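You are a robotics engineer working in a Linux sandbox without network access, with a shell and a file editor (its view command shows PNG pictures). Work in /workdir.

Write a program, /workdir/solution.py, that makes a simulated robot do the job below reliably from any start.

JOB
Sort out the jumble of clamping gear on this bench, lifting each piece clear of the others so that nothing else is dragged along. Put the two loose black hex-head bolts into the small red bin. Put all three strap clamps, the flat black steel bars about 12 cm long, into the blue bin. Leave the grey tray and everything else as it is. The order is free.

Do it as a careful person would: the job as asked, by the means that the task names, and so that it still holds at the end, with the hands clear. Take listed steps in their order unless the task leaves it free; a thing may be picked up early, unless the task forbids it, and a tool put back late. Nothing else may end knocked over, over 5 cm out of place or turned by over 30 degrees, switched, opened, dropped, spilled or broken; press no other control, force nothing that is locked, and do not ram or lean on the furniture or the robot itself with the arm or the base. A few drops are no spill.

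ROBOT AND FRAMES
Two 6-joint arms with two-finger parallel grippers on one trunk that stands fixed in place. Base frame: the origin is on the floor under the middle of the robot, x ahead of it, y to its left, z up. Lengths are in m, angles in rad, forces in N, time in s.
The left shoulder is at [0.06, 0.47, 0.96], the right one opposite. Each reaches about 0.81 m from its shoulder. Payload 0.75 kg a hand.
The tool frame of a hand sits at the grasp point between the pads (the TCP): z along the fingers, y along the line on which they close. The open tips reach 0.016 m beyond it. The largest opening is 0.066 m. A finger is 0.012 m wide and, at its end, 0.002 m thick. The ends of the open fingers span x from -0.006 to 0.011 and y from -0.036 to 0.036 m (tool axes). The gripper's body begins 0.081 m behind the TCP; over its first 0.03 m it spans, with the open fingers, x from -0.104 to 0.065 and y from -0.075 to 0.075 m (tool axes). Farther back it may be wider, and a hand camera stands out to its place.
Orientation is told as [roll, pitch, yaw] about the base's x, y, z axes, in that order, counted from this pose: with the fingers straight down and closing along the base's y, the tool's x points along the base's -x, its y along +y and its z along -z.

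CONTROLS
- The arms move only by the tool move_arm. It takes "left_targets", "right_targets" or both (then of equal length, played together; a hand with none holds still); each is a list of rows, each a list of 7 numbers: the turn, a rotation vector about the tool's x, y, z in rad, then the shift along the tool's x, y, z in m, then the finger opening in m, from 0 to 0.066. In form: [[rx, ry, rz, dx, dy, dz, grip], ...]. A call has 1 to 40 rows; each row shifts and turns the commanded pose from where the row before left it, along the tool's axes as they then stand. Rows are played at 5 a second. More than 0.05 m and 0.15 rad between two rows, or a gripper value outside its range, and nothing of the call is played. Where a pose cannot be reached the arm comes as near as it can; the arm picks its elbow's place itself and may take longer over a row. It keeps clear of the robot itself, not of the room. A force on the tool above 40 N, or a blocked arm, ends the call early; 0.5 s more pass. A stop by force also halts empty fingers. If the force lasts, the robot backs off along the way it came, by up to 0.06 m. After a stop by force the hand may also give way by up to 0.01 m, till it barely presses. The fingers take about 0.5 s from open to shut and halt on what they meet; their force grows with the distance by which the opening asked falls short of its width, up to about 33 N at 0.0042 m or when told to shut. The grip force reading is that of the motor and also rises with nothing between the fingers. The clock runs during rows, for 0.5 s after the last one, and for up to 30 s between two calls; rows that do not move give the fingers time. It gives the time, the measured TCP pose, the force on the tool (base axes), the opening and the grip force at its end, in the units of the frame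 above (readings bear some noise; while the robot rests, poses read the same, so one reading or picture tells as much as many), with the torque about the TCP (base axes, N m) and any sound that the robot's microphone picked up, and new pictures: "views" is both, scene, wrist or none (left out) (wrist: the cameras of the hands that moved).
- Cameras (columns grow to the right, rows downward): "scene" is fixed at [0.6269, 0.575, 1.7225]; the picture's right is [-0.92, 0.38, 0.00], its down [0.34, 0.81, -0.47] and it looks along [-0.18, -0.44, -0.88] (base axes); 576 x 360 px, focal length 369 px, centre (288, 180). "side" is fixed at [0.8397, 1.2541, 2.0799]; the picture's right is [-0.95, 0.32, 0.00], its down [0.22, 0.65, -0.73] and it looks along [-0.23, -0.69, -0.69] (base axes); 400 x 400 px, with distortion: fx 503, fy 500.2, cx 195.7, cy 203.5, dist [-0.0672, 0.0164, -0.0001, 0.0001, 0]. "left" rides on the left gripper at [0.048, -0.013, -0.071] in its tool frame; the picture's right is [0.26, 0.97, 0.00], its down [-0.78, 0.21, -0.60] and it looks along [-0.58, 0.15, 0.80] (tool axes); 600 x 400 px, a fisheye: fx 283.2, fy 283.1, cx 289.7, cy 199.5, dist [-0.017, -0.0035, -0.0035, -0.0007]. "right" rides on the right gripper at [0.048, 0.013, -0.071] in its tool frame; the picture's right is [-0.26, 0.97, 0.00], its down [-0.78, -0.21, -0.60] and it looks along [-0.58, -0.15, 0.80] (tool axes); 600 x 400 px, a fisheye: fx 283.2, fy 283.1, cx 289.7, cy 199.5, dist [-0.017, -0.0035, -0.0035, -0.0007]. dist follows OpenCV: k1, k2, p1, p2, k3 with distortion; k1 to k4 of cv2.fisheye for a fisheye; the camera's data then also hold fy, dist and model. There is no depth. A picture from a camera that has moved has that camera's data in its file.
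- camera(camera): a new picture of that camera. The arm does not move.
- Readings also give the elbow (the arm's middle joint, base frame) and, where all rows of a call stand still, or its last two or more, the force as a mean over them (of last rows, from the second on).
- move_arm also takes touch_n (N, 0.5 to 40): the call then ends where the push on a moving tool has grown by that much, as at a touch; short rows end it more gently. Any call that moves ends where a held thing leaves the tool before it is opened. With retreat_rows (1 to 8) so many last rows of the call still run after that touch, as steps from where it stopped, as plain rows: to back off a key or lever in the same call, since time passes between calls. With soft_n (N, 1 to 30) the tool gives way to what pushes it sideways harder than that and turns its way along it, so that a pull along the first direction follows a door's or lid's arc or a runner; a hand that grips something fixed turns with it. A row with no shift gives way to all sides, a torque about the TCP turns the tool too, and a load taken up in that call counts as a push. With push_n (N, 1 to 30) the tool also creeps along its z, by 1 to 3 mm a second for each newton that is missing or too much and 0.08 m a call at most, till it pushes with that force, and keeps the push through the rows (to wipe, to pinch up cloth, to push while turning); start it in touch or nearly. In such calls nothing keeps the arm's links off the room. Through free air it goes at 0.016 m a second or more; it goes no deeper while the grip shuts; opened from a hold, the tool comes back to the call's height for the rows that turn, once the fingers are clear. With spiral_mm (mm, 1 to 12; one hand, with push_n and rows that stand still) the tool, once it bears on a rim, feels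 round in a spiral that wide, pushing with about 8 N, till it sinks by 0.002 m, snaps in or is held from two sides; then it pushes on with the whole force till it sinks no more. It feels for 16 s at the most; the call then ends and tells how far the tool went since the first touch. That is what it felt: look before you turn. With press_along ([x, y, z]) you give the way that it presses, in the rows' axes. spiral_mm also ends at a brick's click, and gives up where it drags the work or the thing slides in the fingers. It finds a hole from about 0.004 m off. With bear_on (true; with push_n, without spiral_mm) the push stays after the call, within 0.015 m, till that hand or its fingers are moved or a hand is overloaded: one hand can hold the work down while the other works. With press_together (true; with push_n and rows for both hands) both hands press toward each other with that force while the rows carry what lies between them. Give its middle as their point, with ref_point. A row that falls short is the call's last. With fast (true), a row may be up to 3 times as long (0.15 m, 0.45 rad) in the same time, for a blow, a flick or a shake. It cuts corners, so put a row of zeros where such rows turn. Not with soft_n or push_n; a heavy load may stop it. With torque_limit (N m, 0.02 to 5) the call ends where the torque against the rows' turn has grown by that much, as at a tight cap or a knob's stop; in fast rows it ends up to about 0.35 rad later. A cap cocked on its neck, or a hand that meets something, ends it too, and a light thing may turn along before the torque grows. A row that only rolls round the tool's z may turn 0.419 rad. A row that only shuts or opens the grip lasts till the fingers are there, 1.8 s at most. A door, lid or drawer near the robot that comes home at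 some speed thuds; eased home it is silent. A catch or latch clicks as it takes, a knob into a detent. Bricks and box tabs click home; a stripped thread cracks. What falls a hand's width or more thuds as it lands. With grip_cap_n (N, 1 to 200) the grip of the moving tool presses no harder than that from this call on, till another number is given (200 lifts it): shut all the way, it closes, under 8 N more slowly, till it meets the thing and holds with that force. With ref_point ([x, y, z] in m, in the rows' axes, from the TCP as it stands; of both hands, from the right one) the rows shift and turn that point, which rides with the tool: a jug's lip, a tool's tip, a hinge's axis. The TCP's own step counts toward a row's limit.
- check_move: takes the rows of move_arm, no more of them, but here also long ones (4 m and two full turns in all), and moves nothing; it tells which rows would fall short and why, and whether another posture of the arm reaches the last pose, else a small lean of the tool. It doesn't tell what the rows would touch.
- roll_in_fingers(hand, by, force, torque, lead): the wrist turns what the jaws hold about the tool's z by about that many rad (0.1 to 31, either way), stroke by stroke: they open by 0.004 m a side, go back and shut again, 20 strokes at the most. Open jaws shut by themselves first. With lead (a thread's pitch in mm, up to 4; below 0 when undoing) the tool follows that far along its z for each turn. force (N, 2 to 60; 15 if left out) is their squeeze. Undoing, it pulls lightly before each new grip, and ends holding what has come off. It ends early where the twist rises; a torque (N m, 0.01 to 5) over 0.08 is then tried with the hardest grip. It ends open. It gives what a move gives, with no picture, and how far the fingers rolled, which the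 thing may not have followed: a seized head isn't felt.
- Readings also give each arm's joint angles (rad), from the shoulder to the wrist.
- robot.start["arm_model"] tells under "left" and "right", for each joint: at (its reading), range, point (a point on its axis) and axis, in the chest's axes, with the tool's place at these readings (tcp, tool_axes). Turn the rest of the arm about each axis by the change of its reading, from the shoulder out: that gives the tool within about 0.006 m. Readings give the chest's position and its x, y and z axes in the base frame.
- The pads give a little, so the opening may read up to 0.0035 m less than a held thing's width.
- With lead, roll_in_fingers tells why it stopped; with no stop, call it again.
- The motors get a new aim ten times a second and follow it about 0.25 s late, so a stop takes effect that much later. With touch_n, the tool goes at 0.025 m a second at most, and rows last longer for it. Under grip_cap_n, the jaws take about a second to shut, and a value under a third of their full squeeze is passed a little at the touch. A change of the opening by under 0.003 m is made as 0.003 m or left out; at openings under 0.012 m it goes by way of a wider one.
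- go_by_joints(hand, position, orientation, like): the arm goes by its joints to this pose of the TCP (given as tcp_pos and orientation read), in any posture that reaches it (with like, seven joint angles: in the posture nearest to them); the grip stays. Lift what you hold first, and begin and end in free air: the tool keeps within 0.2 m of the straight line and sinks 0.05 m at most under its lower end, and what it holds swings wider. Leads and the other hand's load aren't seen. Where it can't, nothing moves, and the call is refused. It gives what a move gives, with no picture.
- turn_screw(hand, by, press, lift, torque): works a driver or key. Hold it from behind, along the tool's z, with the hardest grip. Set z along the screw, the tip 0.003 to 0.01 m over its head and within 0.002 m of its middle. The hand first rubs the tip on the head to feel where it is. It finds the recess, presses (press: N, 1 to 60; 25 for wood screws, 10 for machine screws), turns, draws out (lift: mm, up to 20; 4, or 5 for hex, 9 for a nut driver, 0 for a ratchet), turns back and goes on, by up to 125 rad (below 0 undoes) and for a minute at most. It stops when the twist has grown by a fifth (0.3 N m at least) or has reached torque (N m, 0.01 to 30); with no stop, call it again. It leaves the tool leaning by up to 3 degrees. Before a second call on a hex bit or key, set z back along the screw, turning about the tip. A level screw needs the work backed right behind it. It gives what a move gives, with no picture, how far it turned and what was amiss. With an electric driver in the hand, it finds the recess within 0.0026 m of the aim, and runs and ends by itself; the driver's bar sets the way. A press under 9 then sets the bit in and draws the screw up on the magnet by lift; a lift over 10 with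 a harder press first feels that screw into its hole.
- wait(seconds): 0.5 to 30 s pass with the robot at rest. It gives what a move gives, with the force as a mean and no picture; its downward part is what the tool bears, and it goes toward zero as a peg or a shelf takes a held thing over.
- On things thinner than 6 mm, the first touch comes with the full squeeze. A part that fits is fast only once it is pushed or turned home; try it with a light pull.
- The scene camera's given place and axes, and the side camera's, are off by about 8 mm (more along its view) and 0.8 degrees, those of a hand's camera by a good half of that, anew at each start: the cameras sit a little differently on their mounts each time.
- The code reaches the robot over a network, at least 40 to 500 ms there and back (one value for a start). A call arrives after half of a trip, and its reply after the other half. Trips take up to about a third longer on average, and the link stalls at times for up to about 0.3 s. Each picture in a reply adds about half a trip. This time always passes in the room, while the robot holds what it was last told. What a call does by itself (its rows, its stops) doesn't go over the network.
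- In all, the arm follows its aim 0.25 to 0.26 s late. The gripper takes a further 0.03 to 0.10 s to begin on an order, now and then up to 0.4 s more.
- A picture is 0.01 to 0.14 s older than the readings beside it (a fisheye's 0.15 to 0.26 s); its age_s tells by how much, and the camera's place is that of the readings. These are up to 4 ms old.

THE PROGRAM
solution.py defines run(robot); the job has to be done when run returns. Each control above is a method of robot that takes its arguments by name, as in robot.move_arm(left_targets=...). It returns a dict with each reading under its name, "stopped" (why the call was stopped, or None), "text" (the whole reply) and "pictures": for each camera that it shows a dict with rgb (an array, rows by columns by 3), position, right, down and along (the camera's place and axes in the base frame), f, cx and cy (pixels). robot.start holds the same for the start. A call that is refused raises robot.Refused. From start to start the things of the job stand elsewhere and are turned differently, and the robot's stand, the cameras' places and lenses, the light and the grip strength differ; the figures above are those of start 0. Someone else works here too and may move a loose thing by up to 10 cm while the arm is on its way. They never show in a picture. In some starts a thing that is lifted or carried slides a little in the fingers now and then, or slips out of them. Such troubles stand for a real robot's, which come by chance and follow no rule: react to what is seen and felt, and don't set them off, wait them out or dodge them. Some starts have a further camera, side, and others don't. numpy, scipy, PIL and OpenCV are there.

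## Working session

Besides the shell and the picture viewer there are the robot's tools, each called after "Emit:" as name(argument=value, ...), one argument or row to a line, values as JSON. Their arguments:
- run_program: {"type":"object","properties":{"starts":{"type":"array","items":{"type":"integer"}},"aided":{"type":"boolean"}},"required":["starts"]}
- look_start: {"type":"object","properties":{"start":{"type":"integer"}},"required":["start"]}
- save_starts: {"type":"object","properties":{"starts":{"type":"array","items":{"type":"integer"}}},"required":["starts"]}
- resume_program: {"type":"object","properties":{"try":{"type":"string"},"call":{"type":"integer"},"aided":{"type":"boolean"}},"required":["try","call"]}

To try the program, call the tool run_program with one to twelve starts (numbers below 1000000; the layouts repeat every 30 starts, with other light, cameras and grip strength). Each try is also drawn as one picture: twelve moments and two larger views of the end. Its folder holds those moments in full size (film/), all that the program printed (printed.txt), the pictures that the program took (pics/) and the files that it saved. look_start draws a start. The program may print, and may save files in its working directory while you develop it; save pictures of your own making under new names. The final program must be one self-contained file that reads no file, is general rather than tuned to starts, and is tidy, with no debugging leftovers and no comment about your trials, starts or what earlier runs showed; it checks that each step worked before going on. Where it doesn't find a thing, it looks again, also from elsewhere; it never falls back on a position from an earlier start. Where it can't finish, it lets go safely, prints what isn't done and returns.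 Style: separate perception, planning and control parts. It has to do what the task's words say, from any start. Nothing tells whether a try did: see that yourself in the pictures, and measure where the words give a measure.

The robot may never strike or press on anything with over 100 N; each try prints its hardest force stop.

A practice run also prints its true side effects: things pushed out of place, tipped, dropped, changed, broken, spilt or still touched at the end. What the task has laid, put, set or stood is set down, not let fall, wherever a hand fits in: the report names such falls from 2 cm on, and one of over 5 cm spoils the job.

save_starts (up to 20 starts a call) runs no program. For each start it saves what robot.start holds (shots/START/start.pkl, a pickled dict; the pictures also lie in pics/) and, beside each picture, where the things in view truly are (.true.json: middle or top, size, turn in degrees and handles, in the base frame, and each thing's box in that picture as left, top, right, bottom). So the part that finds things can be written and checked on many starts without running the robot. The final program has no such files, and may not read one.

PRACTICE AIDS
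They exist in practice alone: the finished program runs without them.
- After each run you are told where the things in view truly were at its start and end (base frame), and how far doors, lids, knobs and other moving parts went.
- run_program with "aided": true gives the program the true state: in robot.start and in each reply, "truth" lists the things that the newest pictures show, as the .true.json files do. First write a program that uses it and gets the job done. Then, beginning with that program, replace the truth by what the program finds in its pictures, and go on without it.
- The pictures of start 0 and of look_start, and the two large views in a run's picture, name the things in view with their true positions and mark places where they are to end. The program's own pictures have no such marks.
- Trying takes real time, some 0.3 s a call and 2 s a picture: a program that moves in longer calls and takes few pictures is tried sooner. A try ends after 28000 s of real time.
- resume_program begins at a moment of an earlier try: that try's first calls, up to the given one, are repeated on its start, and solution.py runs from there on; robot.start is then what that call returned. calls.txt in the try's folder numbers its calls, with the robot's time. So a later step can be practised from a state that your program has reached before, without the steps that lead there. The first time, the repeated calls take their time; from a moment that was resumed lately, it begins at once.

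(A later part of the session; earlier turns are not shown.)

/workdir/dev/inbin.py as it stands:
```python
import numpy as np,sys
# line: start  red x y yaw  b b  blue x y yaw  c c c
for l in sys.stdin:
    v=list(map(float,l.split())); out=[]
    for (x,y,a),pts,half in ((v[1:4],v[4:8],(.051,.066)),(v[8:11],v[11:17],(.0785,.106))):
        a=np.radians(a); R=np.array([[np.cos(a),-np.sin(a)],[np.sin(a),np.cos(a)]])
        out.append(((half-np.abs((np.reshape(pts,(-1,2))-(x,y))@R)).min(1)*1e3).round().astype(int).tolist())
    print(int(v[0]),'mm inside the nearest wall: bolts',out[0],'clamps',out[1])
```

Emit:
run_program(
  starts=[269,270,271,272,273,274],
)

```text
start 269: the program ran to its end; ended at 401 s after 133 calls; force stops 0; side effects: none; picture: runs/057_start269/film.png
truly, at the start (base frame, m): long hex bolt middle [0.425, -0.135, 0.791], turned -120.0 degrees; reject bin middle [0.457, -0.431, 0.806], turned -157.0 degrees; long hex bolt middle [0.488, -0.13, 0.791], turned -70.0 degrees; strap clamp middle [0.474, 0.047, 0.799], turned 180.0 degrees; parts bin middle [0.655, 0.144, 0.812], turned 11.0 degrees; strap clamp middle [0.425, -0.026, 0.799], turned -90.0 degrees; strap clamp middle [0.488, -0.026, 0.799], turned -90.0 degrees; empty tap holder middle [0.04, 0.098, 1.273], turned 180.0 degrees; first bench front tapping arm lower bar middle [0.343, -0.05, 1.335], turned to -0.0 degrees (shut 9.0, open -56.0); first bench front tapping arm elbow middle [0.559, -0.155, 1.24], turned to -0.0 degrees (shut -64.0, open 236.0); first bench front tapping arm gas spring rod middle [0.504, -0.066, 1.283], turned to -0.0 degrees (shut -80.0, open 80.0); first bench front tapping arm chuck middle [0.04, 0.098, 1.31],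 turned to -0.0 degrees (shut 0.0, open 360.0); report tray middle [0.455, -0.06, 0.793], turned -90.0 degrees; first bench front tapping arm gas spring middle [0.413, -0.021, 1.385], slid to -0.0 (shut -0.12, open 0.12); first bench front tapping arm upper bar middle [0.346, -0.051, 1.431], turned to -0.0 degrees (shut -61.0, open 14.0); empty tap holder middle [0.445, 0.34, 0.813], turned 180.0 degrees
truly, at the end (base frame, m): long hex bolt middle [0.464, -0.448, 0.792], turned -156.0 degrees; reject bin middle [0.457, -0.431, 0.806], turned -157.0 degrees; long hex bolt middle [0.451, -0.408, 0.792], turned -137.0 degrees; strap clamp middle [0.636, 0.136, 0.799], turned 117.0 degrees; parts bin middle [0.653, 0.144, 0.812], turned 11.0 degrees; strap clamp middle [0.69, 0.179, 0.799], turned -58.0 degrees; strap clamp middle [0.655, 0.169, 0.799], turned -57.0 degrees; empty tap holder middle [0.445, 0.34, 0.813], turned 180.0 degrees; setting block middle [0.675, -0.39, 0.802], turned -132.0 degrees; shop rag middle [0.667, -0.259, 0.789], its own corners [[0.706, -0.19, 0.787], [0.62, -0.243, 0.777], [0.695, -0.331, 0.777], [0.611, -0.248, 0.777]], 40% lying open; first bench rear tapping arm housing middle [0.67, -0.62, 1.095], turned to 0.0 degrees (shut -110.0, open 110.0); first bench right drawer middle [0.5, -0.266, 0.602], slid to 0.0 (shut 0.0, open 0.38); report tray middle [0.456, -0.06, 0.793], turned -90.0 degrees; adjustable wrench middle [0.787, -0.227, 0.784], turned -140.0 degrees; first bench rear tapping arm power switch middle [0.767, -0.5, 1.19], turned to 0.0 degrees (shut 0.0, open 90.0); first bench front tapping arm elbow middle [0.559, -0.155, 1.24], turned to -0.0 degrees (shut -64.0, open 236.0)
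truly, parts that move: first bench front tapping arm lower bar turns from 9 (shut) to -56 (open) degrees: -0 at the start, -0 to -0 on the way, -0 at the end; first bench front tapping arm elbow turns from -64 (shut) to 236 (open) degrees: -0 at the start, -0 to -0 on the way, -0 at the end; first bench front tapping arm gas spring rod turns from -80 (shut) to 80 (open) degrees: -0 at the start, -0 to -0 on the way, -0 at the end; first bench front tapping arm chuck turns from 0 (shut) to 360 (open) degrees: -0 at the start, -0 to -0 on the way, -0 at the end; first bench front tapping arm gas spring slides from -120 (shut) to 120 (open) mm: -0 at the start, -0 to -0 on the way, -0 at the end; first bench front tapping arm upper bar turns from -61 (shut) to 14 (open) degrees: -0 at the start, -0 to -0 on the way, -0 at the end; first bench rear tapping arm housing turns from -110 (shut) to 110 (open) degrees: 0 at the start, 0 to 0 on the way, 0 at the end; first bench right drawer slides from 0 (shut) to 380 (open) mm: 0 at the start, 0 to 0 on the way, 0 at the end

start 270: the program ran to its end; ended at 337 s after 128 calls; force stops 0; side effects: none; picture: runs/057_start270/film.png
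truly, at the start (base frame, m): long hex bolt middle [0.425, -0.085, 0.791], turned -120.0 degrees; reject bin middle [0.435, -0.23, 0.806], turned -171.0 degrees; long hex bolt middle [0.488, -0.08, 0.791], turned -70.0 degrees; strap clamp middle [0.474, 0.097, 0.799], turned 180.0 degrees; parts bin middle [0.64, 0.284, 0.812], turned -160.0 degrees; strap clamp middle [0.425, 0.024, 0.799], turned -90.0 degrees; strap clamp middle [0.488, 0.024, 0.799], turned -90.0 degrees; report tray middle [0.455, -0.01, 0.793], turned -90.0 degrees; first bench front tapping arm elbow middle [0.559, -0.105, 1.24], turned to -0.0 degrees (shut -64.0, open 236.0); first bench front tapping arm gas spring rod middle [0.504, -0.016, 1.283], turned to -0.0 degrees (shut -80.0, open 80.0); empty tap holder middle [0.445, 0.39, 0.813], turned 180.0 degrees; first bench front tapping arm lower bar middle [0.343, 0.0, 1.335], turned to -0.0 degrees (shut 9.0, open -56.0); first bench front tapping arm housing middle [0.707, 0.145, 1.095], turned to 0.0 degrees (shut -110.0, open 110.0); first bench front tapping arm gas spring middle [0.413, 0.029, 1.385], slid to -0.0 (shut -0.12, open 0.12); empty tap holder middle [0.04, 0.149, 1.273], turned -180.0 degrees; first bench front tapping arm chuck middle [0.04, 0.149, 1.31], turned to -0.0 degrees (shut 0.0, open 360.0)
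truly, at the end (base frame, m): long hex bolt middle [0.44, -0.247, 0.792], turned -168.0 degrees; reject bin middle [0.436, -0.23, 0.806], turned -171.0 degrees; long hex bolt middle [0.432, -0.209, 0.792], turned -5.0 degrees; strap clamp middle [0.668, 0.319, 0.799], turned 112.0 degrees; parts bin middle [0.638, 0.284, 0.812], turned -159.0 degrees; strap clamp middle [0.595, 0.297, 0.799], turned -60.0 degrees; strap clamp middle [0.644, 0.281, 0.799], turned -62.0 degrees; empty tap holder middle [0.445, 0.39, 0.813], turned 180.0 degrees; setting block middle [0.675, -0.34, 0.802], turned -132.0 degrees; first bench rear tapping arm housing middle [0.67, -0.57, 1.095], turned to 0.0 degrees (shut -110.0, open 110.0); shop rag middle [0.667, -0.209, 0.789], its own corners [[0.706, -0.14, 0.787], [0.62, -0.192, 0.777], [0.695, -0.28, 0.777], [0.611, -0.197, 0.777]], 40% lying open; first bench front tapping arm housing middle [0.707, 0.145, 1.095], turned to 0.0 degrees (shut -110.0, open 110.0); first bench rear tapping arm power switch middle [0.768, -0.449, 1.19], turned to 0.0 degrees (shut 0.0, open 90.0); adjustable wrench middle [0.787, -0.177, 0.784], turned -140.0 degrees; first bench front tapping arm power switch middle [0.783, 0.28, 1.19], turned to 0.0 degrees (shut 0.0, open 90.0); report tray middle [0.457, -0.011, 0.793], turned -90.0 degrees
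truly, parts that move: first bench front tapping arm elbow turns from -64 (shut) to 236 (open) degrees: -0 at the start, -0 to -0 on the way, -0 at the end; first bench front tapping arm gas spring rod turns from -80 (shut) to 80 (open) degrees: -0 at the start, -0 to -0 on the way, -0 at the end; first bench front tapping arm lower bar turns from 9 (shut) to -56 (open) degrees: -0 at the start, -0 to -0 on the way, -0 at the end; first bench front tapping arm housing turns from -110 (shut) to 110 (open) degrees: 0 at the start, 0 to 0 on the way, 0 at the end; first bench front tapping arm gas spring slides from -120 (shut) to 120 (open) mm: -0 at the start, -0 to -0 on the way, -0 at the end; first bench front tapping arm chuck turns from 0 (shut) to 360 (open) degrees: -0 at the start, -0 to -0 on the way, -0 at the end; first bench rear tapping arm housing turns from -110 (shut) to 110 (open) degrees: 0 at the start, 0 to 0 on the way, 0 at the end; first bench right drawer slides from 0 (shut) to 380 (open) mm: 0 at the start, 0 to 0 on the way, 0 at the end

start 271: the program ran to its end; ended at 320 s after 134 calls; force stops 0; side effects: none; picture: runs/057_start271/film.png
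truly, at the start (base frame, m): long hex bolt middle [0.375, -0.035, 0.791], turned -120.0 degrees; reject bin middle [0.347, -0.189, 0.806], turned 102.0 degrees; long hex bolt middle [0.438, -0.03, 0.791], turned -70.0 degrees; strap clamp middle [0.424, 0.147, 0.799], turned 180.0 degrees; parts bin middle [0.618, 0.356, 0.812], turned 28.0 degrees; strap clamp middle [0.375, 0.074, 0.799], turned -90.0 degrees; strap clamp middle [0.438, 0.074, 0.799], turned -90.0 degrees; first bench front tapping arm elbow middle [0.509, -0.055, 1.24], turned to -0.0 degrees (shut -64.0, open 236.0); report tray middle [0.405, 0.04, 0.793], turned -90.0 degrees; first bench front tapping arm gas spring rod middle [0.454, 0.034, 1.283], turned to -0.0 degrees (shut -80.0, open 80.0); first bench front tapping arm housing middle [0.657, 0.195, 1.095], turned to 0.0 degrees (shut -110.0, open 110.0); empty tap holder middle [0.395, 0.44, 0.813], turned 180.0 degrees; first bench front tapping arm lower bar middle [0.293, 0.05, 1.335], turned to -0.0 degrees (shut 9.0, open -56.0); first bench front tapping arm gas spring middle [0.363, 0.079, 1.385], slid to -0.0 (shut -0.12, open 0.12); shop rag middle [0.617, -0.159, 0.789], its own corners [[0.656, -0.09, 0.787], [0.57, -0.143, 0.777], [0.645, -0.231, 0.777], [0.561, -0.148, 0.777]], 40% lying open; shop rag middle [0.617, 0.049, 0.787], its own corners [[0.665, 0.082, 0.777], [0.585, 0.039, 0.777], [0.52, 0.01, 0.777], [0.692, 0.0, 0.777]], 49% lying open
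truly, at the end (base frame, m): long hex bolt middle [0.371, -0.18, 0.791], turned -88.0 degrees; reject bin middle [0.347, -0.189, 0.806], turned 102.0 degrees; long hex bolt middle [0.323, -0.19, 0.791], turned -76.0 degrees; strap clamp middle [0.637, 0.403, 0.799], turned -52.0 degrees; parts bin middle [0.619, 0.356, 0.812], turned 28.0 degrees; strap clamp middle [0.572, 0.368, 0.799], turned -61.0 degrees; strap clamp middle [0.621, 0.356, 0.799], turned -61.0 degrees; empty tap holder middle [0.395, 0.44, 0.813], turned 180.0 degrees; setting block middle [0.625, -0.29, 0.802], turned -132.0 degrees; first bench rear tapping arm housing middle [0.62, -0.52, 1.095], turned to 0.0 degrees (shut -110.0, open 110.0); shop rag middle [0.617, -0.159, 0.789], its own corners [[0.656, -0.09, 0.787], [0.57, -0.143, 0.777], [0.645, -0.231, 0.777], [0.561, -0.148, 0.777]], 40% lying open; first bench front tapping arm housing middle [0.657, 0.195, 1.095], turned to 0.0 degrees (shut -110.0, open 110.0); first bench rear tapping arm power switch middle [0.717, -0.4, 1.19], turned to 0.0 degrees (shut 0.0, open 90.0); first bench front tapping arm power switch middle [0.734, 0.33, 1.19], turned to 0.0 degrees (shut 0.0, open 90.0); adjustable wrench middle [0.737, -0.127, 0.784], turned -140.0 degrees; report tray middle [0.405, 0.04, 0.793], turned -90.0 degrees
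truly, parts that move: first bench front tapping arm elbow turns from -64 (shut) to 236 (open) degrees: -0 at the start, -0 to -0 on the way, -0 at the end; first bench front tapping arm gas spring rod turns from -80 (shut) to 80 (open) degrees: -0 at the start, -0 to -0 on the way, -0 at the end; first bench front tapping arm housing turns from -110 (shut) to 110 (open) degrees: 0 at the start, 0 to 0 on the way, 0 at the end; first bench front tapping arm lower bar turns from 9 (shut) to -56 (open) degrees: -0 at the start, -0 to -0 on the way, -0 at the end; first bench front tapping arm gas spring slides from -120 (shut) to 120 (open) mm: -0 at the start, -0 to -0 on the way, -0 at the end; first bench rear tapping arm housing turns from -110 (shut) to 110 (open) degrees: 0 at the start, 0 to 0 on the way, 0 at the end; first bench rear tapping arm power switch turns from 0 (shut) to 90 (open) degrees: 0 at the start, 0 to 0 on the way, 0 at the end; first bench right drawer slides from 0 (shut) to 380 (open) mm: 0 at the start, 0 to 0 on the way, 0 at the end

start 272: the program ran to its end; ended at 443 s after 138 calls; force stops 0; side effects: none; picture: runs/057_start272/film.png
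truly, at the start (base frame, m): long hex bolt middle [0.375, -0.085, 0.791], turned -120.0 degrees; reject bin middle [0.412, -0.341, 0.806], turned 18.0 degrees; long hex bolt middle [0.438, -0.08, 0.791], turned -70.0 degrees; strap clamp middle [0.424, 0.097, 0.799], turned 180.0 degrees; parts bin middle [0.667, 0.209, 0.812], turned -113.0 degrees; strap clamp middle [0.375, 0.024, 0.799], turned -90.0 degrees; strap clamp middle [0.438, 0.024, 0.799], turned -90.0 degrees; first bench front tapping arm elbow middle [0.509, -0.105, 1.24], turned to -0.0 degrees (shut -64.0, open 236.0); first bench front tapping arm gas spring rod middle [0.454, -0.016, 1.283], turned to -0.0 degrees (shut -80.0, open 80.0); first bench front tapping arm lower bar middle [0.293, 0.0, 1.335], turned to -0.0 degrees (shut 9.0, open -56.0); first bench front tapping arm housing middle [0.657, 0.145, 1.095], turned to 0.0 degrees (shut -110.0, open 110.0); report tray middle [0.405, -0.01, 0.793], turned -90.0 degrees; first bench front tapping arm gas spring middle [0.363, 0.029, 1.385], slid to -0.0 (shut -0.12, open 0.12); empty tap holder middle [0.395, 0.39, 0.813], turned 180.0 degrees; empty tap holder middle [-0.01, 0.149, 1.273], turned -180.0 degrees; first bench front tapping arm upper bar middle [0.297, -0.001, 1.431], turned to -0.0 degrees (shut -61.0, open 14.0)
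truly, at the end (base frame, m): long hex bolt middle [0.407, -0.317, 0.792], turned -163.0 degrees; reject bin middle [0.416, -0.344, 0.806], turned 15.0 degrees; long hex bolt middle [0.419, -0.363, 0.792], turned -2.0 degrees; strap clamp middle [0.656, 0.25, 0.799], turned 144.0 degrees; parts bin middle [0.668, 0.211, 0.812], turned -113.0 degrees; strap clamp middle [0.631, 0.186, 0.799], turned -44.0 degrees; strap clamp middle [0.644, 0.213, 0.799], turned -39.0 degrees; empty tap holder middle [0.395, 0.39, 0.813], turned 180.0 degrees; setting block middle [0.625, -0.34, 0.802], turned -132.0 degrees; first bench rear tapping arm housing middle [0.62, -0.57, 1.095], turned to 0.0 degrees (shut -110.0, open 110.0); shop rag middle [0.617, -0.209, 0.789], its own corners [[0.656, -0.14, 0.787], [0.57, -0.192, 0.777], [0.645, -0.28, 0.777], [0.561, -0.197, 0.777]], 40% lying open; first bench rear tapping arm power switch middle [0.718, -0.449, 1.19], turned to 0.0 degrees (shut 0.0, open 90.0); first bench front tapping arm housing middle [0.657, 0.145, 1.095], turned to -0.0 degrees (shut -110.0, open 110.0); adjustable wrench middle [0.737, -0.177, 0.784], turned -140.0 degrees; first bench front tapping arm power switch middle [0.733, 0.28, 1.19], turned to 0.0 degrees (shut 0.0, open 90.0); report tray middle [0.406, -0.01, 0.793], turned -90.0 degrees
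truly, parts that move: first bench front tapping arm elbow turns from -64 (shut) to 236 (open) degrees: -0 at the start, -0 to -0 on the way, 0 at the end; first bench front tapping arm gas spring rod turns from -80 (shut) to 80 (open) degrees: -0 at the start, -0 to -0 on the way, -0 at the end; first bench front tapping arm lower bar turns from 9 (shut) to -56 (open) degrees: -0 at the start, -0 to -0 on the way, -0 at the end; first bench front tapping arm housing turns from -110 (shut) to 110 (open) degrees: 0 at the start, 0 to 0 on the way, -0 at the end; first bench front tapping arm gas spring slides from -120 (shut) to 120 (open) mm: -0 at the start, -0 to -0 on the way, -0 at the end; first bench front tapping arm upper bar turns from -61 (shut) to 14 (open) degrees: -0 at the start, -0 to -0 on the way, -0 at the end; first bench rear tapping arm housing turns from -110 (shut) to 110 (open) degrees: 0 at the start, 0 to 0 on the way, 0 at the end; first bench right drawer slides from 0 (shut) to 380 (open) mm: 0 at the start, 0 to 0 on the way, 0 at the end

start 273: the program ran to its end; ended at 359 s after 133 calls; force stops 0; side effects: none; picture: runs/057_start273/film.png
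truly, at the start (base frame, m): long hex bolt middle [0.375, -0.085, 0.791], turned -120.0 degrees; reject bin middle [0.382, -0.399, 0.806], turned 134.0 degrees; long hex bolt middle [0.438, -0.08, 0.791], turned -70.0 degrees; strap clamp middle [0.424, 0.097, 0.799], turned 180.0 degrees; parts bin middle [0.609, 0.264, 0.812], turned -34.0 degrees; strap clamp middle [0.375, 0.024, 0.799], turned -90.0 degrees; strap clamp middle [0.438, 0.024, 0.799], turned -90.0 degrees; report tray middle [0.405, -0.01, 0.793], turned -90.0 degrees; first bench front tapping arm lower bar middle [0.293, 0.0, 1.335], turned to -0.0 degrees (shut 9.0, open -56.0); first bench front tapping arm elbow middle [0.509, -0.105, 1.24], turned to -0.0 degrees (shut -64.0, open 236.0); first bench front tapping arm gas spring rod middle [0.454, -0.016, 1.283], turned to -0.0 degrees (shut -80.0, open 80.0); first bench front tapping arm housing middle [0.657, 0.145, 1.095], turned to 0.0 degrees (shut -110.0, open 110.0); empty tap holder middle [0.395, 0.39, 0.813], turned 180.0 degrees; first bench front tapping arm gas spring middle [0.363, 0.029, 1.385], slid to -0.0 (shut -0.12, open 0.12); first bench front tapping arm upper bar middle [0.297, -0.001, 1.431], turned to -0.0 degrees (shut -61.0, open 14.0); shop rag middle [0.617, -0.001, 0.787], its own corners [[0.665, 0.032, 0.777], [0.585, -0.011, 0.777], [0.52, -0.04, 0.777], [0.692, -0.05, 0.777]], 49% lying open
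truly, at the end (base frame, m): long hex bolt middle [0.4, -0.378, 0.791], turned 147.0 degrees; reject bin middle [0.385, -0.398, 0.806], turned 135.0 degrees; long hex bolt middle [0.37, -0.416, 0.792], turned -24.0 degrees; strap clamp middle [0.581, 0.209, 0.799], turned -54.0 degrees; parts bin middle [0.609, 0.264, 0.812], turned -34.0 degrees; strap clamp middle [0.595, 0.247, 0.799], turned -53.0 degrees; strap clamp middle [0.624, 0.276, 0.799], turned -54.0 degrees; empty tap holder middle [0.395, 0.39, 0.813], turned 180.0 degrees; setting block middle [0.625, -0.34, 0.802], turned -132.0 degrees; first bench rear tapping arm housing middle [0.62, -0.57, 1.095], turned to 0.0 degrees (shut -110.0, open 110.0); shop rag middle [0.617, -0.209, 0.789], its own corners [[0.656, -0.14, 0.787], [0.57, -0.193, 0.777], [0.645, -0.281, 0.777], [0.561, -0.198, 0.777]], 40% lying open; first bench rear tapping arm power switch middle [0.717, -0.45, 1.19], turned to 0.0 degrees (shut 0.0, open 90.0); first bench front tapping arm housing middle [0.657, 0.145, 1.095], turned to 0.0 degrees (shut -110.0, open 110.0); adjustable wrench middle [0.737, -0.177, 0.784], turned -140.0 degrees; first bench front tapping arm power switch middle [0.733, 0.28, 1.19], turned to 0.0 degrees (shut 0.0, open 90.0); report tray middle [0.406, -0.011, 0.793], turned -90.0 degrees
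truly, parts that move: first bench front tapping arm lower bar turns from 9 (shut) to -56 (open) degrees: -0 at the start, -0 to -0 on the way, -0 at the end; first bench front tapping arm elbow turns from -64 (shut) to 236 (open) degrees: -0 at the start, -0 to -0 on the way, -0 at the end; first bench front tapping arm gas spring rod turns from -80 (shut) to 80 (open) degrees: -0 at the start, -0 to -0 on the way, -0 at the end; first bench front tapping arm housing turns from -110 (shut) to 110 (open) degrees: 0 at the start, 0 to 0 on the way, 0 at the end; first bench front tapping arm gas spring slides from -120 (shut) to 120 (open) mm: -0 at the start, -0 to -0 on the way, -0 at the end; first bench front tapping arm upper bar turns from -61 (shut) to 14 (open) degrees: -0 at the start, -0 to -0 on the way, -0 at the end; first bench rear tapping arm housing turns from -110 (shut) to 110 (open) degrees: 0 at the start, 0 to 0 on the way, 0 at the end; first bench left drawer slides from 0 (shut) to 380 (open) mm: 0 at the start, 0 to 0 on the way, 0 at the end

start 274: the program ran to its end; ended at 341 s after 135 calls; force stops 0; side effects: none; picture: runs/057_start274/film.png
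truly, at the start (base frame, m): long hex bolt middle [0.425, -0.085, 0.791], turned -120.0 degrees; reject bin middle [0.527, -0.289, 0.806], turned 105.0 degrees; long hex bolt middle [0.488, -0.08, 0.791], turned -70.0 degrees; strap clamp middle [0.474, 0.097, 0.799], turned 180.0 degrees; parts bin middle [0.651, 0.289, 0.812], turned 84.0 degrees; strap clamp middle [0.425, 0.024, 0.799], turned -90.0 degrees; strap clamp middle [0.488, 0.024, 0.799], turned -90.0 degrees; report tray middle [0.455, -0.01, 0.793], turned -90.0 degrees; empty tap holder middle [0.445, 0.39, 0.813], turned 180.0 degrees; first bench front tapping arm elbow middle [0.559, -0.105, 1.24], turned to -0.0 degrees (shut -64.0, open 236.0); first bench front tapping arm gas spring rod middle [0.504, -0.016, 1.283], turned to -0.0 degrees (shut -80.0, open 80.0); first bench front tapping arm lower bar middle [0.343, 0.0, 1.335], turned to -0.0 degrees (shut 9.0, open -56.0); first bench front tapping arm housing middle [0.707, 0.145, 1.095], turned to 0.0 degrees (shut -110.0, open 110.0); first bench front tapping arm gas spring middle [0.413, 0.029, 1.385], slid to -0.0 (shut -0.12, open 0.12); empty tap holder middle [0.04, 0.149, 1.273], turned -180.0 degrees; first bench front tapping arm upper bar middle [0.347, -0.001, 1.431], turned to -0.0 degrees (shut -61.0, open 14.0)
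truly, at the end (base frame, m): long hex bolt middle [0.555, -0.28, 0.792], turned -75.0 degrees; reject bin middle [0.528, -0.289, 0.806], turned 105.0 degrees; long hex bolt middle [0.506, -0.294, 0.792], turned -83.0 degrees; strap clamp middle [0.674, 0.286, 0.799], turned 107.0 degrees; parts bin middle [0.647, 0.29, 0.812], turned 85.0 degrees; strap clamp middle [0.59, 0.296, 0.799], turned -73.0 degrees; strap clamp middle [0.624, 0.29, 0.799], turned -81.0 degrees; empty tap holder middle [0.445, 0.39, 0.813], turned 180.0 degrees; setting block middle [0.675, -0.34, 0.802], turned -132.0 degrees; first bench rear tapping arm housing middle [0.67, -0.57, 1.095], turned to 0.0 degrees (shut -110.0, open 110.0); shop rag middle [0.667, -0.209, 0.789], its own corners [[0.706, -0.14, 0.787], [0.62, -0.192, 0.777], [0.695, -0.28, 0.777], [0.611, -0.197, 0.777]], 40% lying open; first bench right drawer middle [0.5, -0.216, 0.602], slid to 0.0 (shut 0.0, open 0.38); first bench front tapping arm housing middle [0.707, 0.145, 1.095], turned to 0.0 degrees (shut -110.0, open 110.0); first bench left drawer middle [0.5, 0.216, 0.602], slid to 0.0 (shut 0.0, open 0.38); first bench rear tapping arm power switch middle [0.768, -0.449, 1.19], turned to 0.0 degrees (shut 0.0, open 90.0); adjustable wrench middle [0.787, -0.177, 0.784], turned -140.0 degrees
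truly, parts that move: first bench front tapping arm elbow turns from -64 (shut) to 236 (open) degrees: -0 at the start, -0 to -0 on the way, -0 at the end; first bench front tapping arm gas spring rod turns from -80 (shut) to 80 (open) degrees: -0 at the start, -0 to -0 on the way, -0 at the end; first bench front tapping arm lower bar turns from 9 (shut) to -56 (open) degrees: -0 at the start, -0 to -0 on the way, -0 at the end; first bench front tapping arm housing turns from -110 (shut) to 110 (open) degrees: 0 at the start, 0 to 0 on the way, 0 at the end; first bench front tapping arm gas spring slides from -120 (shut) to 120 (open) mm: -0 at the start, -0 to -0 on the way, -0 at the end; first bench front tapping arm upper bar turns from -61 (shut) to 14 (open) degrees: -0 at the start, -0 to -0 on the way, -0 at the end; first bench rear tapping arm housing turns from -110 (shut) to 110 (open) degrees: 0 at the start, 0 to 0 on the way, 0 at the end; first bench right drawer slides from 0 (shut) to 380 (open) mm: 0 at the start, 0 to 0 on the way, 0 at the end
```

```bash
cd /workdir && python3 dev/inbin.py <<'E'
269 0.457 -0.431 -157 0.464 -0.448 0.451 -0.408 0.653 0.144 11 0.636 0.136 0.69 0.179 0.655 0.169
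270 0.436 -0.23 -171 0.44 -0.247 0.432 -0.209 0.638 0.284 -159 0.668 0.319 0.595 0.297 0.644 0.281
271 0.347 -0.189 102 0.371 -0.18 0.323 -0.19 0.619 0.356 28 0.637 0.403 0.572 0.368 0.621 0.356
272 0.416 -0.344 15 0.407 -0.317 0.419 -0.363 0.668 0.211 -113 0.656 0.25 0.631 0.186 0.644 0.213
273 0.385 -0.398 135 0.4 -0.378 0.37 -0.416 0.609 0.264 -34 0.581 0.209 0.595 0.247 0.624 0.276
274 0.528 -0.289 105 0.555 -0.28 0.506 -0.294 0.647 0.29 85 0.674 0.286 0.59 0.296 0.624 0.29
E
```

```text
269 mm inside the nearest wall: bolts [48, 42] clamps [60, 36, 72]
270 mm inside the nearest wall: bolts [49, 45] clamps [38, 43, 74]
271 mm inside the nearest wall: bolts [41, 42] clamps [41, 43, 77]
272 mm inside the nearest wall: bolts [38, 47] clamps [47, 41, 71]
273 mm inside the nearest wall: bolts [41, 43] clamps [45, 76, 73]
274 mm inside the nearest wall: bolts [38, 43] clamps [77, 49, 76]
```

Emit:
run_program(
  starts=[275,276,277,278,279,280],
)

```text
start 275: the program ran to its end; ended at 617 s after 153 calls; force stops 0; side effects: strap shown was dropped, not set down; strap clamp was let fall 10 cm into its place; picture: runs/058_start275/film.png
truly, at the start (base frame, m): long hex bolt middle [0.275, -0.035, 0.791], turned -120.0 degrees; reject bin middle [0.348, -0.196, 0.806], turned 114.0 degrees; long hex bolt middle [0.338, -0.03, 0.791], turned -70.0 degrees; strap clamp middle [0.324, 0.147, 0.799], turned 180.0 degrees; parts bin middle [0.598, 0.275, 0.812], turned -86.0 degrees; strap clamp middle [0.275, 0.074, 0.799], turned -90.0 degrees; strap clamp middle [0.338, 0.074, 0.799], turned -90.0 degrees; first bench rear tapping arm housing middle [0.52, -0.52, 1.095], turned to 0.0 degrees (shut -110.0, open 110.0); first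 bench front tapping arm gas spring rod middle [0.354, 0.034, 1.283], turned to -0.0 degrees (shut -80.0, open 80.0); first bench front tapping arm housing middle [0.557, 0.195, 1.095], turned to 0.0 degrees (shut -110.0, open 110.0); first bench front tapping arm lower bar middle [0.193, 0.05, 1.335], turned to -0.0 degrees (shut 9.0, open -56.0); first bench front tapping arm gas spring middle [0.263, 0.079, 1.385], slid to -0.0 (shut -0.12, open 0.12); first bench front tapping arm elbow middle [0.409, -0.055, 1.24], turned to -0.0 degrees (shut -64.0, open 236.0); first bench rear tapping arm elbow middle [0.332, -0.743, 1.24], turned to -0.0 degrees (shut -73.0, open 227.0); first bench front tapping arm upper bar middle [0.197, 0.049, 1.431], turned to -0.0 degrees (shut -61.0, open 14.0); report tray middle [0.305, 0.04, 0.793], turned -90.0 degrees
truly, at the end (base frame, m): long hex bolt middle [0.369, -0.185, 0.79], turned 128.0 degrees; reject bin middle [0.348, -0.196, 0.806], turned 114.0 degrees; long hex bolt middle [0.327, -0.204, 0.792], turned -74.0 degrees; strap clamp middle [0.289, 0.019, 0.789], turned -166.0 degrees; parts bin middle [0.598, 0.275, 0.812], turned -86.0 degrees; strap clamp middle [0.622, 0.271, 0.799], turned -65.0 degrees; strap clamp middle [0.575, 0.269, 0.799], turned -67.0 degrees; setting block middle [0.525, -0.29, 0.802], turned -132.0 degrees; shop rag middle [0.517, -0.159, 0.789], its own corners [[0.556, -0.09, 0.787], [0.47, -0.142, 0.777], [0.545, -0.23, 0.777], [0.461, -0.147, 0.777]], 40% lying open; empty tap holder middle [0.295, 0.44, 0.813], turned 180.0 degrees; first bench rear tapping arm housing middle [0.52, -0.52, 1.095], turned to 0.0 degrees (shut -110.0, open 110.0); adjustable wrench middle [0.637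, -0.127, 0.784], turned -140.0 degrees; first bench front tapping arm power switch middle [0.633, 0.33, 1.19], turned to 0.0 degrees (shut 0.0, open 90.0); first bench front tapping arm housing middle [0.557, 0.195, 1.095], turned to 0.0 degrees (shut -110.0, open 110.0); report tray middle [0.305, 0.039, 0.793], turned -90.0 degrees; shop rag middle [0.517, 0.049, 0.787], its own corners [[0.565, 0.082, 0.777], [0.485, 0.039, 0.777], [0.42, 0.01, 0.777], [0.592, 0.0, 0.777]], 49% lying open
truly, parts that move: first bench rear tapping arm housing turns from -110 (shut) to 110 (open) degrees: 0 at the start, 0 to 0 on the way, 0 at the end; first bench front tapping arm gas spring rod turns from -80 (shut) to 80 (open) degrees: -0 at the start, -0 to -0 on the way, -0 at the end; first bench front tapping arm housing turns from -110 (shut) to 110 (open) degrees: 0 at the start, 0 to 0 on the way, 0 at the end; first bench front tapping arm lower bar turns from 9 (shut) to -56 (open) degrees: -0 at the start, -0 to -0 on the way, -0 at the end; first bench front tapping arm gas spring slides from -120 (shut) to 120 (open) mm: -0 at the start, -0 to -0 on the way, -0 at the end; first bench front tapping arm elbow turns from -64 (shut) to 236 (open) degrees: -0 at the start, -0 to -0 on the way, -0 at the end; first bench rear tapping arm elbow turns from -73 (shut) to 227 (open) degrees: -0 at the start, -0 to -0 on the way, -0 at the end; first bench front tapping arm upper bar turns from -61 (shut) to 14 (open) degrees: -0 at the start, -0 to -0 on the way, -0 at the end
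Setback: there is no way into the blue bin
Setback: there is no way into the blue bin
Setback: there is no way into the blue bin
Setback: there is no way into the blue bin
Setback: there is no way into the blue bin
Setback: there is no way into the blue bin
Setback: the strap clamp slipped out
Setback: the bolt slipped out
Not done: a strap clamp is not seen in the blue bin.

start 276: the program ran to its end; ended at 395 s after 133 calls; force stops 0; side effects: none; picture: runs/058_start276/film.png
truly, at the start (base frame, m): long hex bolt middle [0.425, -0.085, 0.791], turned -120.0 degrees; reject bin middle [0.386, -0.26, 0.806], turned -172.0 degrees; long hex bolt middle [0.488, -0.08, 0.791], turned -70.0 degrees; strap clamp middle [0.474, 0.097, 0.799], turned 180.0 degrees; parts bin middle [0.641, 0.301, 0.812], turned 161.0 degrees; strap clamp middle [0.425, 0.024, 0.799], turned -90.0 degrees; strap clamp middle [0.488, 0.024, 0.799], turned -90.0 degrees; first bench front tapping arm lower bar middle [0.343, 0.0, 1.335], turned to -0.0 degrees (shut 9.0, open -56.0); empty tap holder middle [0.04, 0.148, 1.273], turned 180.0 degrees; first bench front tapping arm gas spring rod middle [0.504, -0.016, 1.283], turned to -0.0 degrees (shut -80.0, open 80.0); first bench front tapping arm elbow middle [0.559, -0.105, 1.24], turned to -0.0 degrees (shut -64.0, open 236.0); report tray middle [0.455, -0.01, 0.793], turned -90.0 degrees; empty tap holder middle [0.445, 0.39, 0.813], turned 180.0 degrees; first bench front tapping arm housing middle [0.707, 0.145, 1.095], turned to 0.0 degrees (shut -110.0, open 110.0)
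truly, at the end (base frame, m): long hex bolt middle [0.379, -0.231, 0.791], turned -149.0 degrees; reject bin middle [0.385, -0.254, 0.806], turned -170.0 degrees; long hex bolt middle [0.389, -0.277, 0.792], turned 1.0 degrees; strap clamp middle [0.633, 0.277, 0.799], turned 141.0 degrees; parts bin middle [0.641, 0.301, 0.812], turned 161.0 degrees; strap clamp middle [0.623, 0.241, 0.799], turned -39.0 degrees; strap clamp middle [0.649, 0.317, 0.799], turned -39.0 degrees; empty tap holder middle [0.445, 0.39, 0.813], turned 180.0 degrees; setting block middle [0.675, -0.34, 0.802], turned -132.0 degrees; first bench rear tapping arm housing middle [0.67, -0.57, 1.095], turned to 0.0 degrees (shut -110.0, open 110.0); shop rag middle [0.667, -0.209, 0.789], its own corners [[0.706, -0.14, 0.787], [0.62, -0.193, 0.777], [0.695, -0.281, 0.777], [0.611, -0.198, 0.777]], 40% lying open; first bench right drawer middle [0.5, -0.216, 0.602], slid to 0.0 (shut 0.0, open 0.38); first bench front tapping arm housing middle [0.707, 0.145, 1.095], turned to 0.0 degrees (shut -110.0, open 110.0); first bench left drawer middle [0.5, 0.216, 0.602], slid to 0.0 (shut 0.0, open 0.38); adjustable wrench middle [0.787, -0.177, 0.784], turned -140.0 degrees; first bench front tapping arm power switch middle [0.783, 0.28, 1.19], turned to 0.0 degrees (shut 0.0, open 90.0)
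truly, parts that move: first bench front tapping arm lower bar turns from 9 (shut) to -56 (open) degrees: -0 at the start, -0 to -0 on the way, -0 at the end; first bench front tapping arm gas spring rod turns from -80 (shut) to 80 (open) degrees: -0 at the start, -0 to -0 on the way, -0 at the end; first bench front tapping arm elbow turns from -64 (shut) to 236 (open) degrees: -0 at the start, -0 to -0 on the way, -0 at the end; first bench front tapping arm housing turns from -110 (shut) to 110 (open) degrees: 0 at the start, 0 to 0 on the way, 0 at the end; first bench rear tapping arm housing turns from -110 (shut) to 110 (open) degrees: 0 at the start, 0 to 0 on the way, 0 at the end; first bench right drawer slides from 0 (shut) to 380 (open) mm: 0 at the start, 0 to 0 on the way, 0 at the end; first bench left drawer slides from 0 (shut) to 380 (open) mm: 0 at the start, 0 to 0 on the way, 0 at the end; first bench front tapping arm power switch turns from 0 (shut) to 90 (open) degrees: 0 at the start, 0 to 0 on the way, 0 at the end

start 277: the program ran to its end; ended at 347 s after 134 calls; force stops 0; side effects: none; picture: runs/058_start277/film.png
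truly, at the start (base frame, m): long hex bolt middle [0.375, -0.085, 0.791], turned -120.0 degrees; reject bin middle [0.489, -0.262, 0.806], turned -14.0 degrees; long hex bolt middle [0.438, -0.08, 0.791], turned -70.0 degrees; strap clamp middle [0.424, 0.097, 0.799], turned 180.0 degrees; parts bin middle [0.601, 0.279, 0.812], turned 118.0 degrees; strap clamp middle [0.375, 0.024, 0.799], turned -90.0 degrees; strap clamp middle [0.438, 0.024, 0.799], turned -90.0 degrees; first bench front tapping arm elbow middle [0.509, -0.105, 1.24], turned to -0.0 degrees (shut -64.0, open 236.0); report tray middle [0.405, -0.01, 0.793], turned -90.0 degrees; first bench front tapping arm gas spring rod middle [0.454, -0.016, 1.283], turned to -0.0 degrees (shut -80.0, open 80.0); first bench front tapping arm lower bar middle [0.293, 0.0, 1.335], turned to -0.0 degrees (shut 9.0, open -56.0); first bench front tapping arm gas spring middle [0.363, 0.029, 1.385], slid to -0.0 (shut -0.12, open 0.12); empty tap holder middle [-0.01, 0.149, 1.273], turned 180.0 degrees; first bench front tapping arm housing middle [0.657, 0.145, 1.095], turned to 0.0 degrees (shut -110.0, open 110.0); empty tap holder middle [0.395, 0.39, 0.813], turned 180.0 degrees; first bench front tapping arm chuck middle [-0.01, 0.149, 1.31], turned to -0.0 degrees (shut 0.0, open 360.0)
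truly, at the end (base frame, m): long hex bolt middle [0.492, -0.236, 0.792], turned 157.0 degrees; reject bin middle [0.489, -0.262, 0.806], turned -15.0 degrees; long hex bolt middle [0.481, -0.284, 0.792], turned -31.0 degrees; strap clamp middle [0.588, 0.27, 0.799], turned -70.0 degrees; parts bin middle [0.601, 0.279, 0.812], turned 118.0 degrees; strap clamp middle [0.547, 0.248, 0.799], turned -71.0 degrees; strap clamp middle [0.619, 0.285, 0.799], turned -80.0 degrees; empty tap holder middle [0.395, 0.39, 0.813], turned 180.0 degrees; setting block middle [0.625, -0.34, 0.802], turned -132.0 degrees; first bench rear tapping arm housing middle [0.62, -0.57, 1.095], turned to 0.0 degrees (shut -110.0, open 110.0); shop rag middle [0.617, -0.209, 0.789], its own corners [[0.656, -0.14, 0.787], [0.57, -0.193, 0.777], [0.645, -0.281, 0.777], [0.561, -0.198, 0.777]], 40% lying open; first bench front tapping arm housing middle [0.657, 0.145, 1.095], turned to 0.0 degrees (shut -110.0, open 110.0); first bench rear tapping arm power switch middle [0.717, -0.45, 1.19], turned to 0.0 degrees (shut 0.0, open 90.0); adjustable wrench middle [0.737, -0.177, 0.784], turned -140.0 degrees; first bench right drawer middle [0.45, -0.216, 0.602], slid to 0.0 (shut 0.0, open 0.38); first bench front tapping arm power switch middle [0.733, 0.28, 1.19], turned to 0.0 degrees (shut 0.0, open 90.0)
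truly, parts that move: first bench front tapping arm elbow turns from -64 (shut) to 236 (open) degrees: -0 at the start, -0 to -0 on the way, -0 at the end; first bench front tapping arm gas spring rod turns from -80 (shut) to 80 (open) degrees: -0 at the start, -0 to -0 on the way, -0 at the end; first bench front tapping arm lower bar turns from 9 (shut) to -56 (open) degrees: -0 at the start, -0 to -0 on the way, -0 at the end; first bench front tapping arm gas spring slides from -120 (shut) to 120 (open) mm: -0 at the start, -0 to -0 on the way, -0 at the end; first bench front tapping arm housing turns from -110 (shut) to 110 (open) degrees: 0 at the start, 0 to 0 on the way, 0 at the end; first bench front tapping arm chuck turns from 0 (shut) to 360 (open) degrees: -0 at the start, -0 to -0 on the way, -0 at the end; first bench rear tapping arm housing turns from -110 (shut) to 110 (open) degrees: 0 at the start, 0 to 0 on the way, 0 at the end; first bench rear tapping arm power switch turns from 0 (shut) to 90 (open) degrees: 0 at the start, 0 to 0 on the way, 0 at the end

start 278: the program ran to its end; ended at 357 s after 146 calls; force stops 5, the hardest at 40 N; side effects: none; picture: runs/058_start278/film.png
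truly, at the start (base frame, m): long hex bolt middle [0.475, -0.135, 0.791], turned -120.0 degrees; reject bin middle [0.46, -0.416, 0.806], turned 176.0 degrees; long hex bolt middle [0.538, -0.13, 0.791], turned -70.0 degrees; strap clamp middle [0.524, 0.047, 0.799], turned 180.0 degrees; parts bin middle [0.707, 0.224, 0.812], turned 80.0 degrees; strap clamp middle [0.475, -0.026, 0.799], turned -90.0 degrees; strap clamp middle [0.538, -0.026, 0.799], turned -90.0 degrees; empty tap holder middle [0.09, 0.098, 1.273], turned 180.0 degrees; first bench front tapping arm chuck middle [0.09, 0.098, 1.31], turned to -0.0 degrees (shut 0.0, open 360.0); first bench front tapping arm lower bar middle [0.393, -0.05, 1.335], turned to -0.0 degrees (shut 9.0, open -56.0); first bench front tapping arm gas spring rod middle [0.554, -0.066, 1.283], turned to -0.0 degrees (shut -80.0, open 80.0); first bench front tapping arm gas spring middle [0.463, -0.021, 1.385], slid to -0.0 (shut -0.12, open 0.12); first bench front tapping arm upper bar middle [0.396, -0.051, 1.431], turned to -0.0 degrees (shut -61.0, open 14.0); first bench front tapping arm elbow middle [0.609, -0.155, 1.24], turned to -0.0 degrees (shut -64.0, open 236.0); report tray middle [0.505, -0.06, 0.793], turned -90.0 degrees; empty tap holder middle [0.495, 0.34, 0.813], turned 180.0 degrees
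truly, at the end (base frame, m): long hex bolt middle [0.463, -0.392, 0.792], turned 175.0 degrees; reject bin middle [0.461, -0.42, 0.806], turned 174.0 degrees; long hex bolt middle [0.46, -0.435, 0.79], turned -22.0 degrees; strap clamp middle [0.684, 0.191, 0.799], turned 161.0 degrees; parts bin middle [0.707, 0.224, 0.812], turned 80.0 degrees; strap clamp middle [0.685, 0.227, 0.799], turned -31.0 degrees; strap clamp middle [0.742, 0.255, 0.799], turned -2.0 degrees; empty tap holder middle [0.495, 0.34, 0.813], turned 180.0 degrees; setting block middle [0.725, -0.39, 0.802], turned -132.0 degrees; shop rag middle [0.717, -0.259, 0.789], its own corners [[0.756, -0.19, 0.787], [0.67, -0.243, 0.777], [0.745, -0.331, 0.777], [0.661, -0.248, 0.777]], 40% lying open; first bench rear tapping arm housing middle [0.72, -0.62, 1.095], turned to 0.0 degrees (shut -110.0, open 110.0); first bench right drawer middle [0.55, -0.266, 0.602], slid to 0.0 (shut 0.0, open 0.38); report tray middle [0.506, -0.061, 0.793], turned -90.0 degrees; first bench front tapping arm elbow middle [0.609, -0.155, 1.24], turned to -0.0 degrees (shut -64.0, open 236.0); first bench left drawer middle [0.55, 0.166, 0.602], slid to 0.0 (shut 0.0, open 0.38); adjustable wrench middle [0.837, -0.227, 0.784], turned -140.0 degrees
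truly, parts that move: first bench front tapping arm chuck turns from 0 (shut) to 360 (open) degrees: -0 at the start, -0 to -0 on the way, -0 at the end; first bench front tapping arm lower bar turns from 9 (shut) to -56 (open) degrees: -0 at the start, -0 to -0 on the way, -0 at the end; first bench front tapping arm gas spring rod turns from -80 (shut) to 80 (open) degrees: -0 at the start, -0 to -0 on the way, -0 at the end; first bench front tapping arm gas spring slides from -120 (shut) to 120 (open) mm: -0 at the start, -0 to -0 on the way, -0 at the end; first bench front tapping arm upper bar turns from -61 (shut) to 14 (open) degrees: -0 at the start, -0 to -0 on the way, -0 at the end; first bench front tapping arm elbow turns from -64 (shut) to 236 (open) degrees: -0 at the start, -0 to -0 on the way, -0 at the end; first bench rear tapping arm housing turns from -110 (shut) to 110 (open) degrees: 0 at the start, 0 to 0 on the way, 0 at the end; first bench right drawer slides from 0 (shut) to 380 (open) mm: 0 at the start, 0 to 0 on the way, 0 at the end

start 279: the program ran to its end; ended at 415 s after 152 calls; force stops 0; side effects: none; picture: runs/058_start279/film.png
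truly, at the start (base frame, m): long hex bolt middle [0.425, -0.035, 0.791], turned -120.0 degrees; reject bin middle [0.406, -0.198, 0.806], turned -116.0 degrees; long hex bolt middle [0.488, -0.03, 0.791], turned -70.0 degrees; strap clamp middle [0.474, 0.147, 0.799], turned 180.0 degrees; parts bin middle [0.617, 0.336, 0.812], turned -129.0 degrees; strap clamp middle [0.425, 0.074, 0.799], turned -90.0 degrees; strap clamp middle [0.488, 0.074, 0.799], turned -90.0 degrees; first bench front tapping arm lower bar middle [0.343, 0.05, 1.335], turned to -0.0 degrees (shut 9.0, open -56.0); first bench front tapping arm gas spring rod middle [0.504, 0.034, 1.283], turned to -0.0 degrees (shut -80.0, open 80.0); first bench front tapping arm gas spring middle [0.413, 0.079, 1.385], slid to -0.0 (shut -0.12, open 0.12); empty tap holder middle [0.04, 0.199, 1.273], turned -180.0 degrees; first bench front tapping arm housing middle [0.707, 0.195, 1.095], turned to 0.0 degrees (shut -110.0, open 110.0); empty tap holder middle [0.445, 0.44, 0.813], turned 180.0 degrees; report tray middle [0.455, 0.04, 0.793], turned -90.0 degrees; first bench front tapping arm chuck middle [0.04, 0.199, 1.31], turned to -0.0 degrees (shut 0.0, open 360.0); first bench front tapping arm elbow middle [0.559, -0.055, 1.24], turned to -0.0 degrees (shut -64.0, open 236.0)
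truly, at the end (base frame, m): long hex bolt middle [0.433, -0.207, 0.792], turned -119.0 degrees; reject bin middle [0.407, -0.198, 0.806], turned -116.0 degrees; long hex bolt middle [0.387, -0.184, 0.792], turned -97.0 degrees; strap clamp middle [0.62, 0.386, 0.799], turned -48.0 degrees; parts bin middle [0.618, 0.337, 0.812], turned -130.0 degrees; strap clamp middle [0.57, 0.325, 0.799], turned -50.0 degrees; strap clamp middle [0.643, 0.319, 0.799], turned -38.0 degrees; empty tap holder middle [0.445, 0.44, 0.813], turned 180.0 degrees; setting block middle [0.675, -0.29, 0.802], turned -132.0 degrees; first bench rear tapping arm housing middle [0.67, -0.52, 1.095], turned to 0.0 degrees (shut -110.0, open 110.0); first bench front tapping arm housing middle [0.707, 0.195, 1.095], turned to 0.0 degrees (shut -110.0, open 110.0); shop rag middle [0.667, -0.159, 0.789], its own corners [[0.706, -0.09, 0.787], [0.62, -0.142, 0.777], [0.695, -0.23, 0.777], [0.611, -0.147, 0.777]], 40% lying open; first bench left drawer middle [0.5, 0.266, 0.602], slid to 0.0 (shut 0.0, open 0.38); first bench rear tapping arm power switch middle [0.768, -0.399, 1.19], turned to 0.0 degrees (shut 0.0, open 90.0); report tray middle [0.455, 0.04, 0.793], turned -90.0 degrees; first bench front tapping arm power switch middle [0.783, 0.33, 1.19], turned to 0.0 degrees (shut 0.0, open 90.0)
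truly, parts that move: first bench front tapping arm lower bar turns from 9 (shut) to -56 (open) degrees: -0 at the start, -0 to -0 on the way, -0 at the end; first bench front tapping arm gas spring rod turns from -80 (shut) to 80 (open) degrees: -0 at the start, -0 to -0 on the way, -0 at the end; first bench front tapping arm gas spring slides from -120 (shut) to 120 (open) mm: -0 at the start, -0 to -0 on the way, -0 at the end; first bench front tapping arm housing turns from -110 (shut) to 110 (open) degrees: 0 at the start, 0 to 0 on the way, 0 at the end; first bench front tapping arm chuck turns from 0 (shut) to 360 (open) degrees: -0 at the start, -0 to -0 on the way, -0 at the end; first bench front tapping arm elbow turns from -64 (shut) to 236 (open) degrees: -0 at the start, -0 to -0 on the way, -0 at the end; first bench left drawer slides from 0 (shut) to 380 (open) mm: 0 at the start, 0 to 0 on the way, 0 at the end; first bench front tapping arm power switch turns from 0 (shut) to 90 (open) degrees: 0 at the start, 0 to 0 on the way, 0 at the end
Setback: the strap clamp slipped out

start 280: the program ran to its end; ended at 352 s after 137 calls; force stops 0; side effects: none; picture: runs/058_start280/film.png
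truly, at the start (base frame, m): long hex bolt middle [0.375, -0.085, 0.791], turned -120.0 degrees; reject bin middle [0.461, -0.315, 0.806], turned 91.0 degrees; long hex bolt middle [0.438, -0.08, 0.791], turned -70.0 degrees; strap clamp middle [0.424, 0.097, 0.799], turned 180.0 degrees; parts bin middle [0.569, 0.294, 0.812], turned -131.0 degrees; strap clamp middle [0.375, 0.024, 0.799], turned -90.0 degrees; strap clamp middle [0.438, 0.024, 0.799], turned -90.0 degrees; first bench front tapping arm elbow middle [0.509, -0.105, 1.24], turned to -0.0 degrees (shut -64.0, open 236.0); report tray middle [0.405, -0.01, 0.793], turned -90.0 degrees; first bench front tapping arm gas spring rod middle [0.454, -0.016, 1.283], turned to -0.0 degrees (shut -80.0, open 80.0); first bench front tapping arm lower bar middle [0.293, 0.0, 1.335], turned to -0.0 degrees (shut 9.0, open -56.0); first bench front tapping arm gas spring middle [0.363, 0.029, 1.385], slid to -0.0 (shut -0.12, open 0.12); first bench front tapping arm housing middle [0.657, 0.145, 1.095], turned to 0.0 degrees (shut -110.0, open 110.0); empty tap holder middle [-0.01, 0.149, 1.273], turned -180.0 degrees; empty tap holder middle [0.395, 0.39, 0.813], turned 180.0 degrees; first bench front tapping arm chuck middle [-0.01, 0.149, 1.31], turned to -0.0 degrees (shut 0.0, open 360.0)
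truly, at the end (base frame, m): long hex bolt middle [0.484, -0.314, 0.792], turned -100.0 degrees; reject bin middle [0.456, -0.317, 0.806], turned 90.0 degrees; long hex bolt middle [0.434, -0.306, 0.792], turned -106.0 degrees; strap clamp middle [0.584, 0.28, 0.799], turned -121.0 degrees; parts bin middle [0.569, 0.294, 0.812], turned -131.0 degrees; strap clamp middle [0.523, 0.335, 0.799], turned -121.0 degrees; strap clamp middle [0.553, 0.307, 0.799], turned -131.0 degrees; empty tap holder middle [0.395, 0.39, 0.813], turned 180.0 degrees; setting block middle [0.625, -0.34, 0.802], turned -132.0 degrees; first bench rear tapping arm housing middle [0.62, -0.57, 1.095], turned to 0.0 degrees (shut -110.0, open 110.0); shop rag middle [0.617, -0.209, 0.789], its own corners [[0.656, -0.14, 0.787], [0.57, -0.192, 0.777], [0.645, -0.28, 0.777], [0.561, -0.197, 0.777]], 40% lying open; first bench rear tapping arm power switch middle [0.718, -0.449, 1.19], turned to 0.0 degrees (shut 0.0, open 90.0); first bench front tapping arm housing middle [0.657, 0.145, 1.095], turned to 0.0 degrees (shut -110.0, open 110.0); adjustable wrench middle [0.737, -0.177, 0.784], turned -140.0 degrees; first bench right drawer middle [0.45, -0.216, 0.602], slid to 0.0 (shut 0.0, open 0.38); first bench front tapping arm power switch middle [0.733, 0.28, 1.19], turned to 0.0 degrees (shut 0.0, open 90.0)
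truly, parts that move: first bench front tapping arm elbow turns from -64 (shut) to 236 (open) degrees: -0 at the start, -0 to -0 on the way, -0 at the end; first bench front tapping arm gas spring rod turns from -80 (shut) to 80 (open) degrees: -0 at the start, -0 to -0 on the way, -0 at the end; first bench front tapping arm lower bar turns from 9 (shut) to -56 (open) degrees: -0 at the start, -0 to -0 on the way, -0 at the end; first bench front tapping arm gas spring slides from -120 (shut) to 120 (open) mm: -0 at the start, -0 to -0 on the way, -0 at the end; first bench front tapping arm housing turns from -110 (shut) to 110 (open) degrees: 0 at the start, 0 to 0 on the way, 0 at the end; first bench front tapping arm chuck turns from 0 (shut) to 360 (open) degrees: -0 at the start, -0 to -0 on the way, -0 at the end; first bench rear tapping arm housing turns from -110 (shut) to 110 (open) degrees: 0 at the start, 0 to 0 on the way, 0 at the end; first bench rear tapping arm power switch turns from 0 (shut) to 90 (open) degrees: 0 at the start, 0 to 0 on the way, 0 at the end
```

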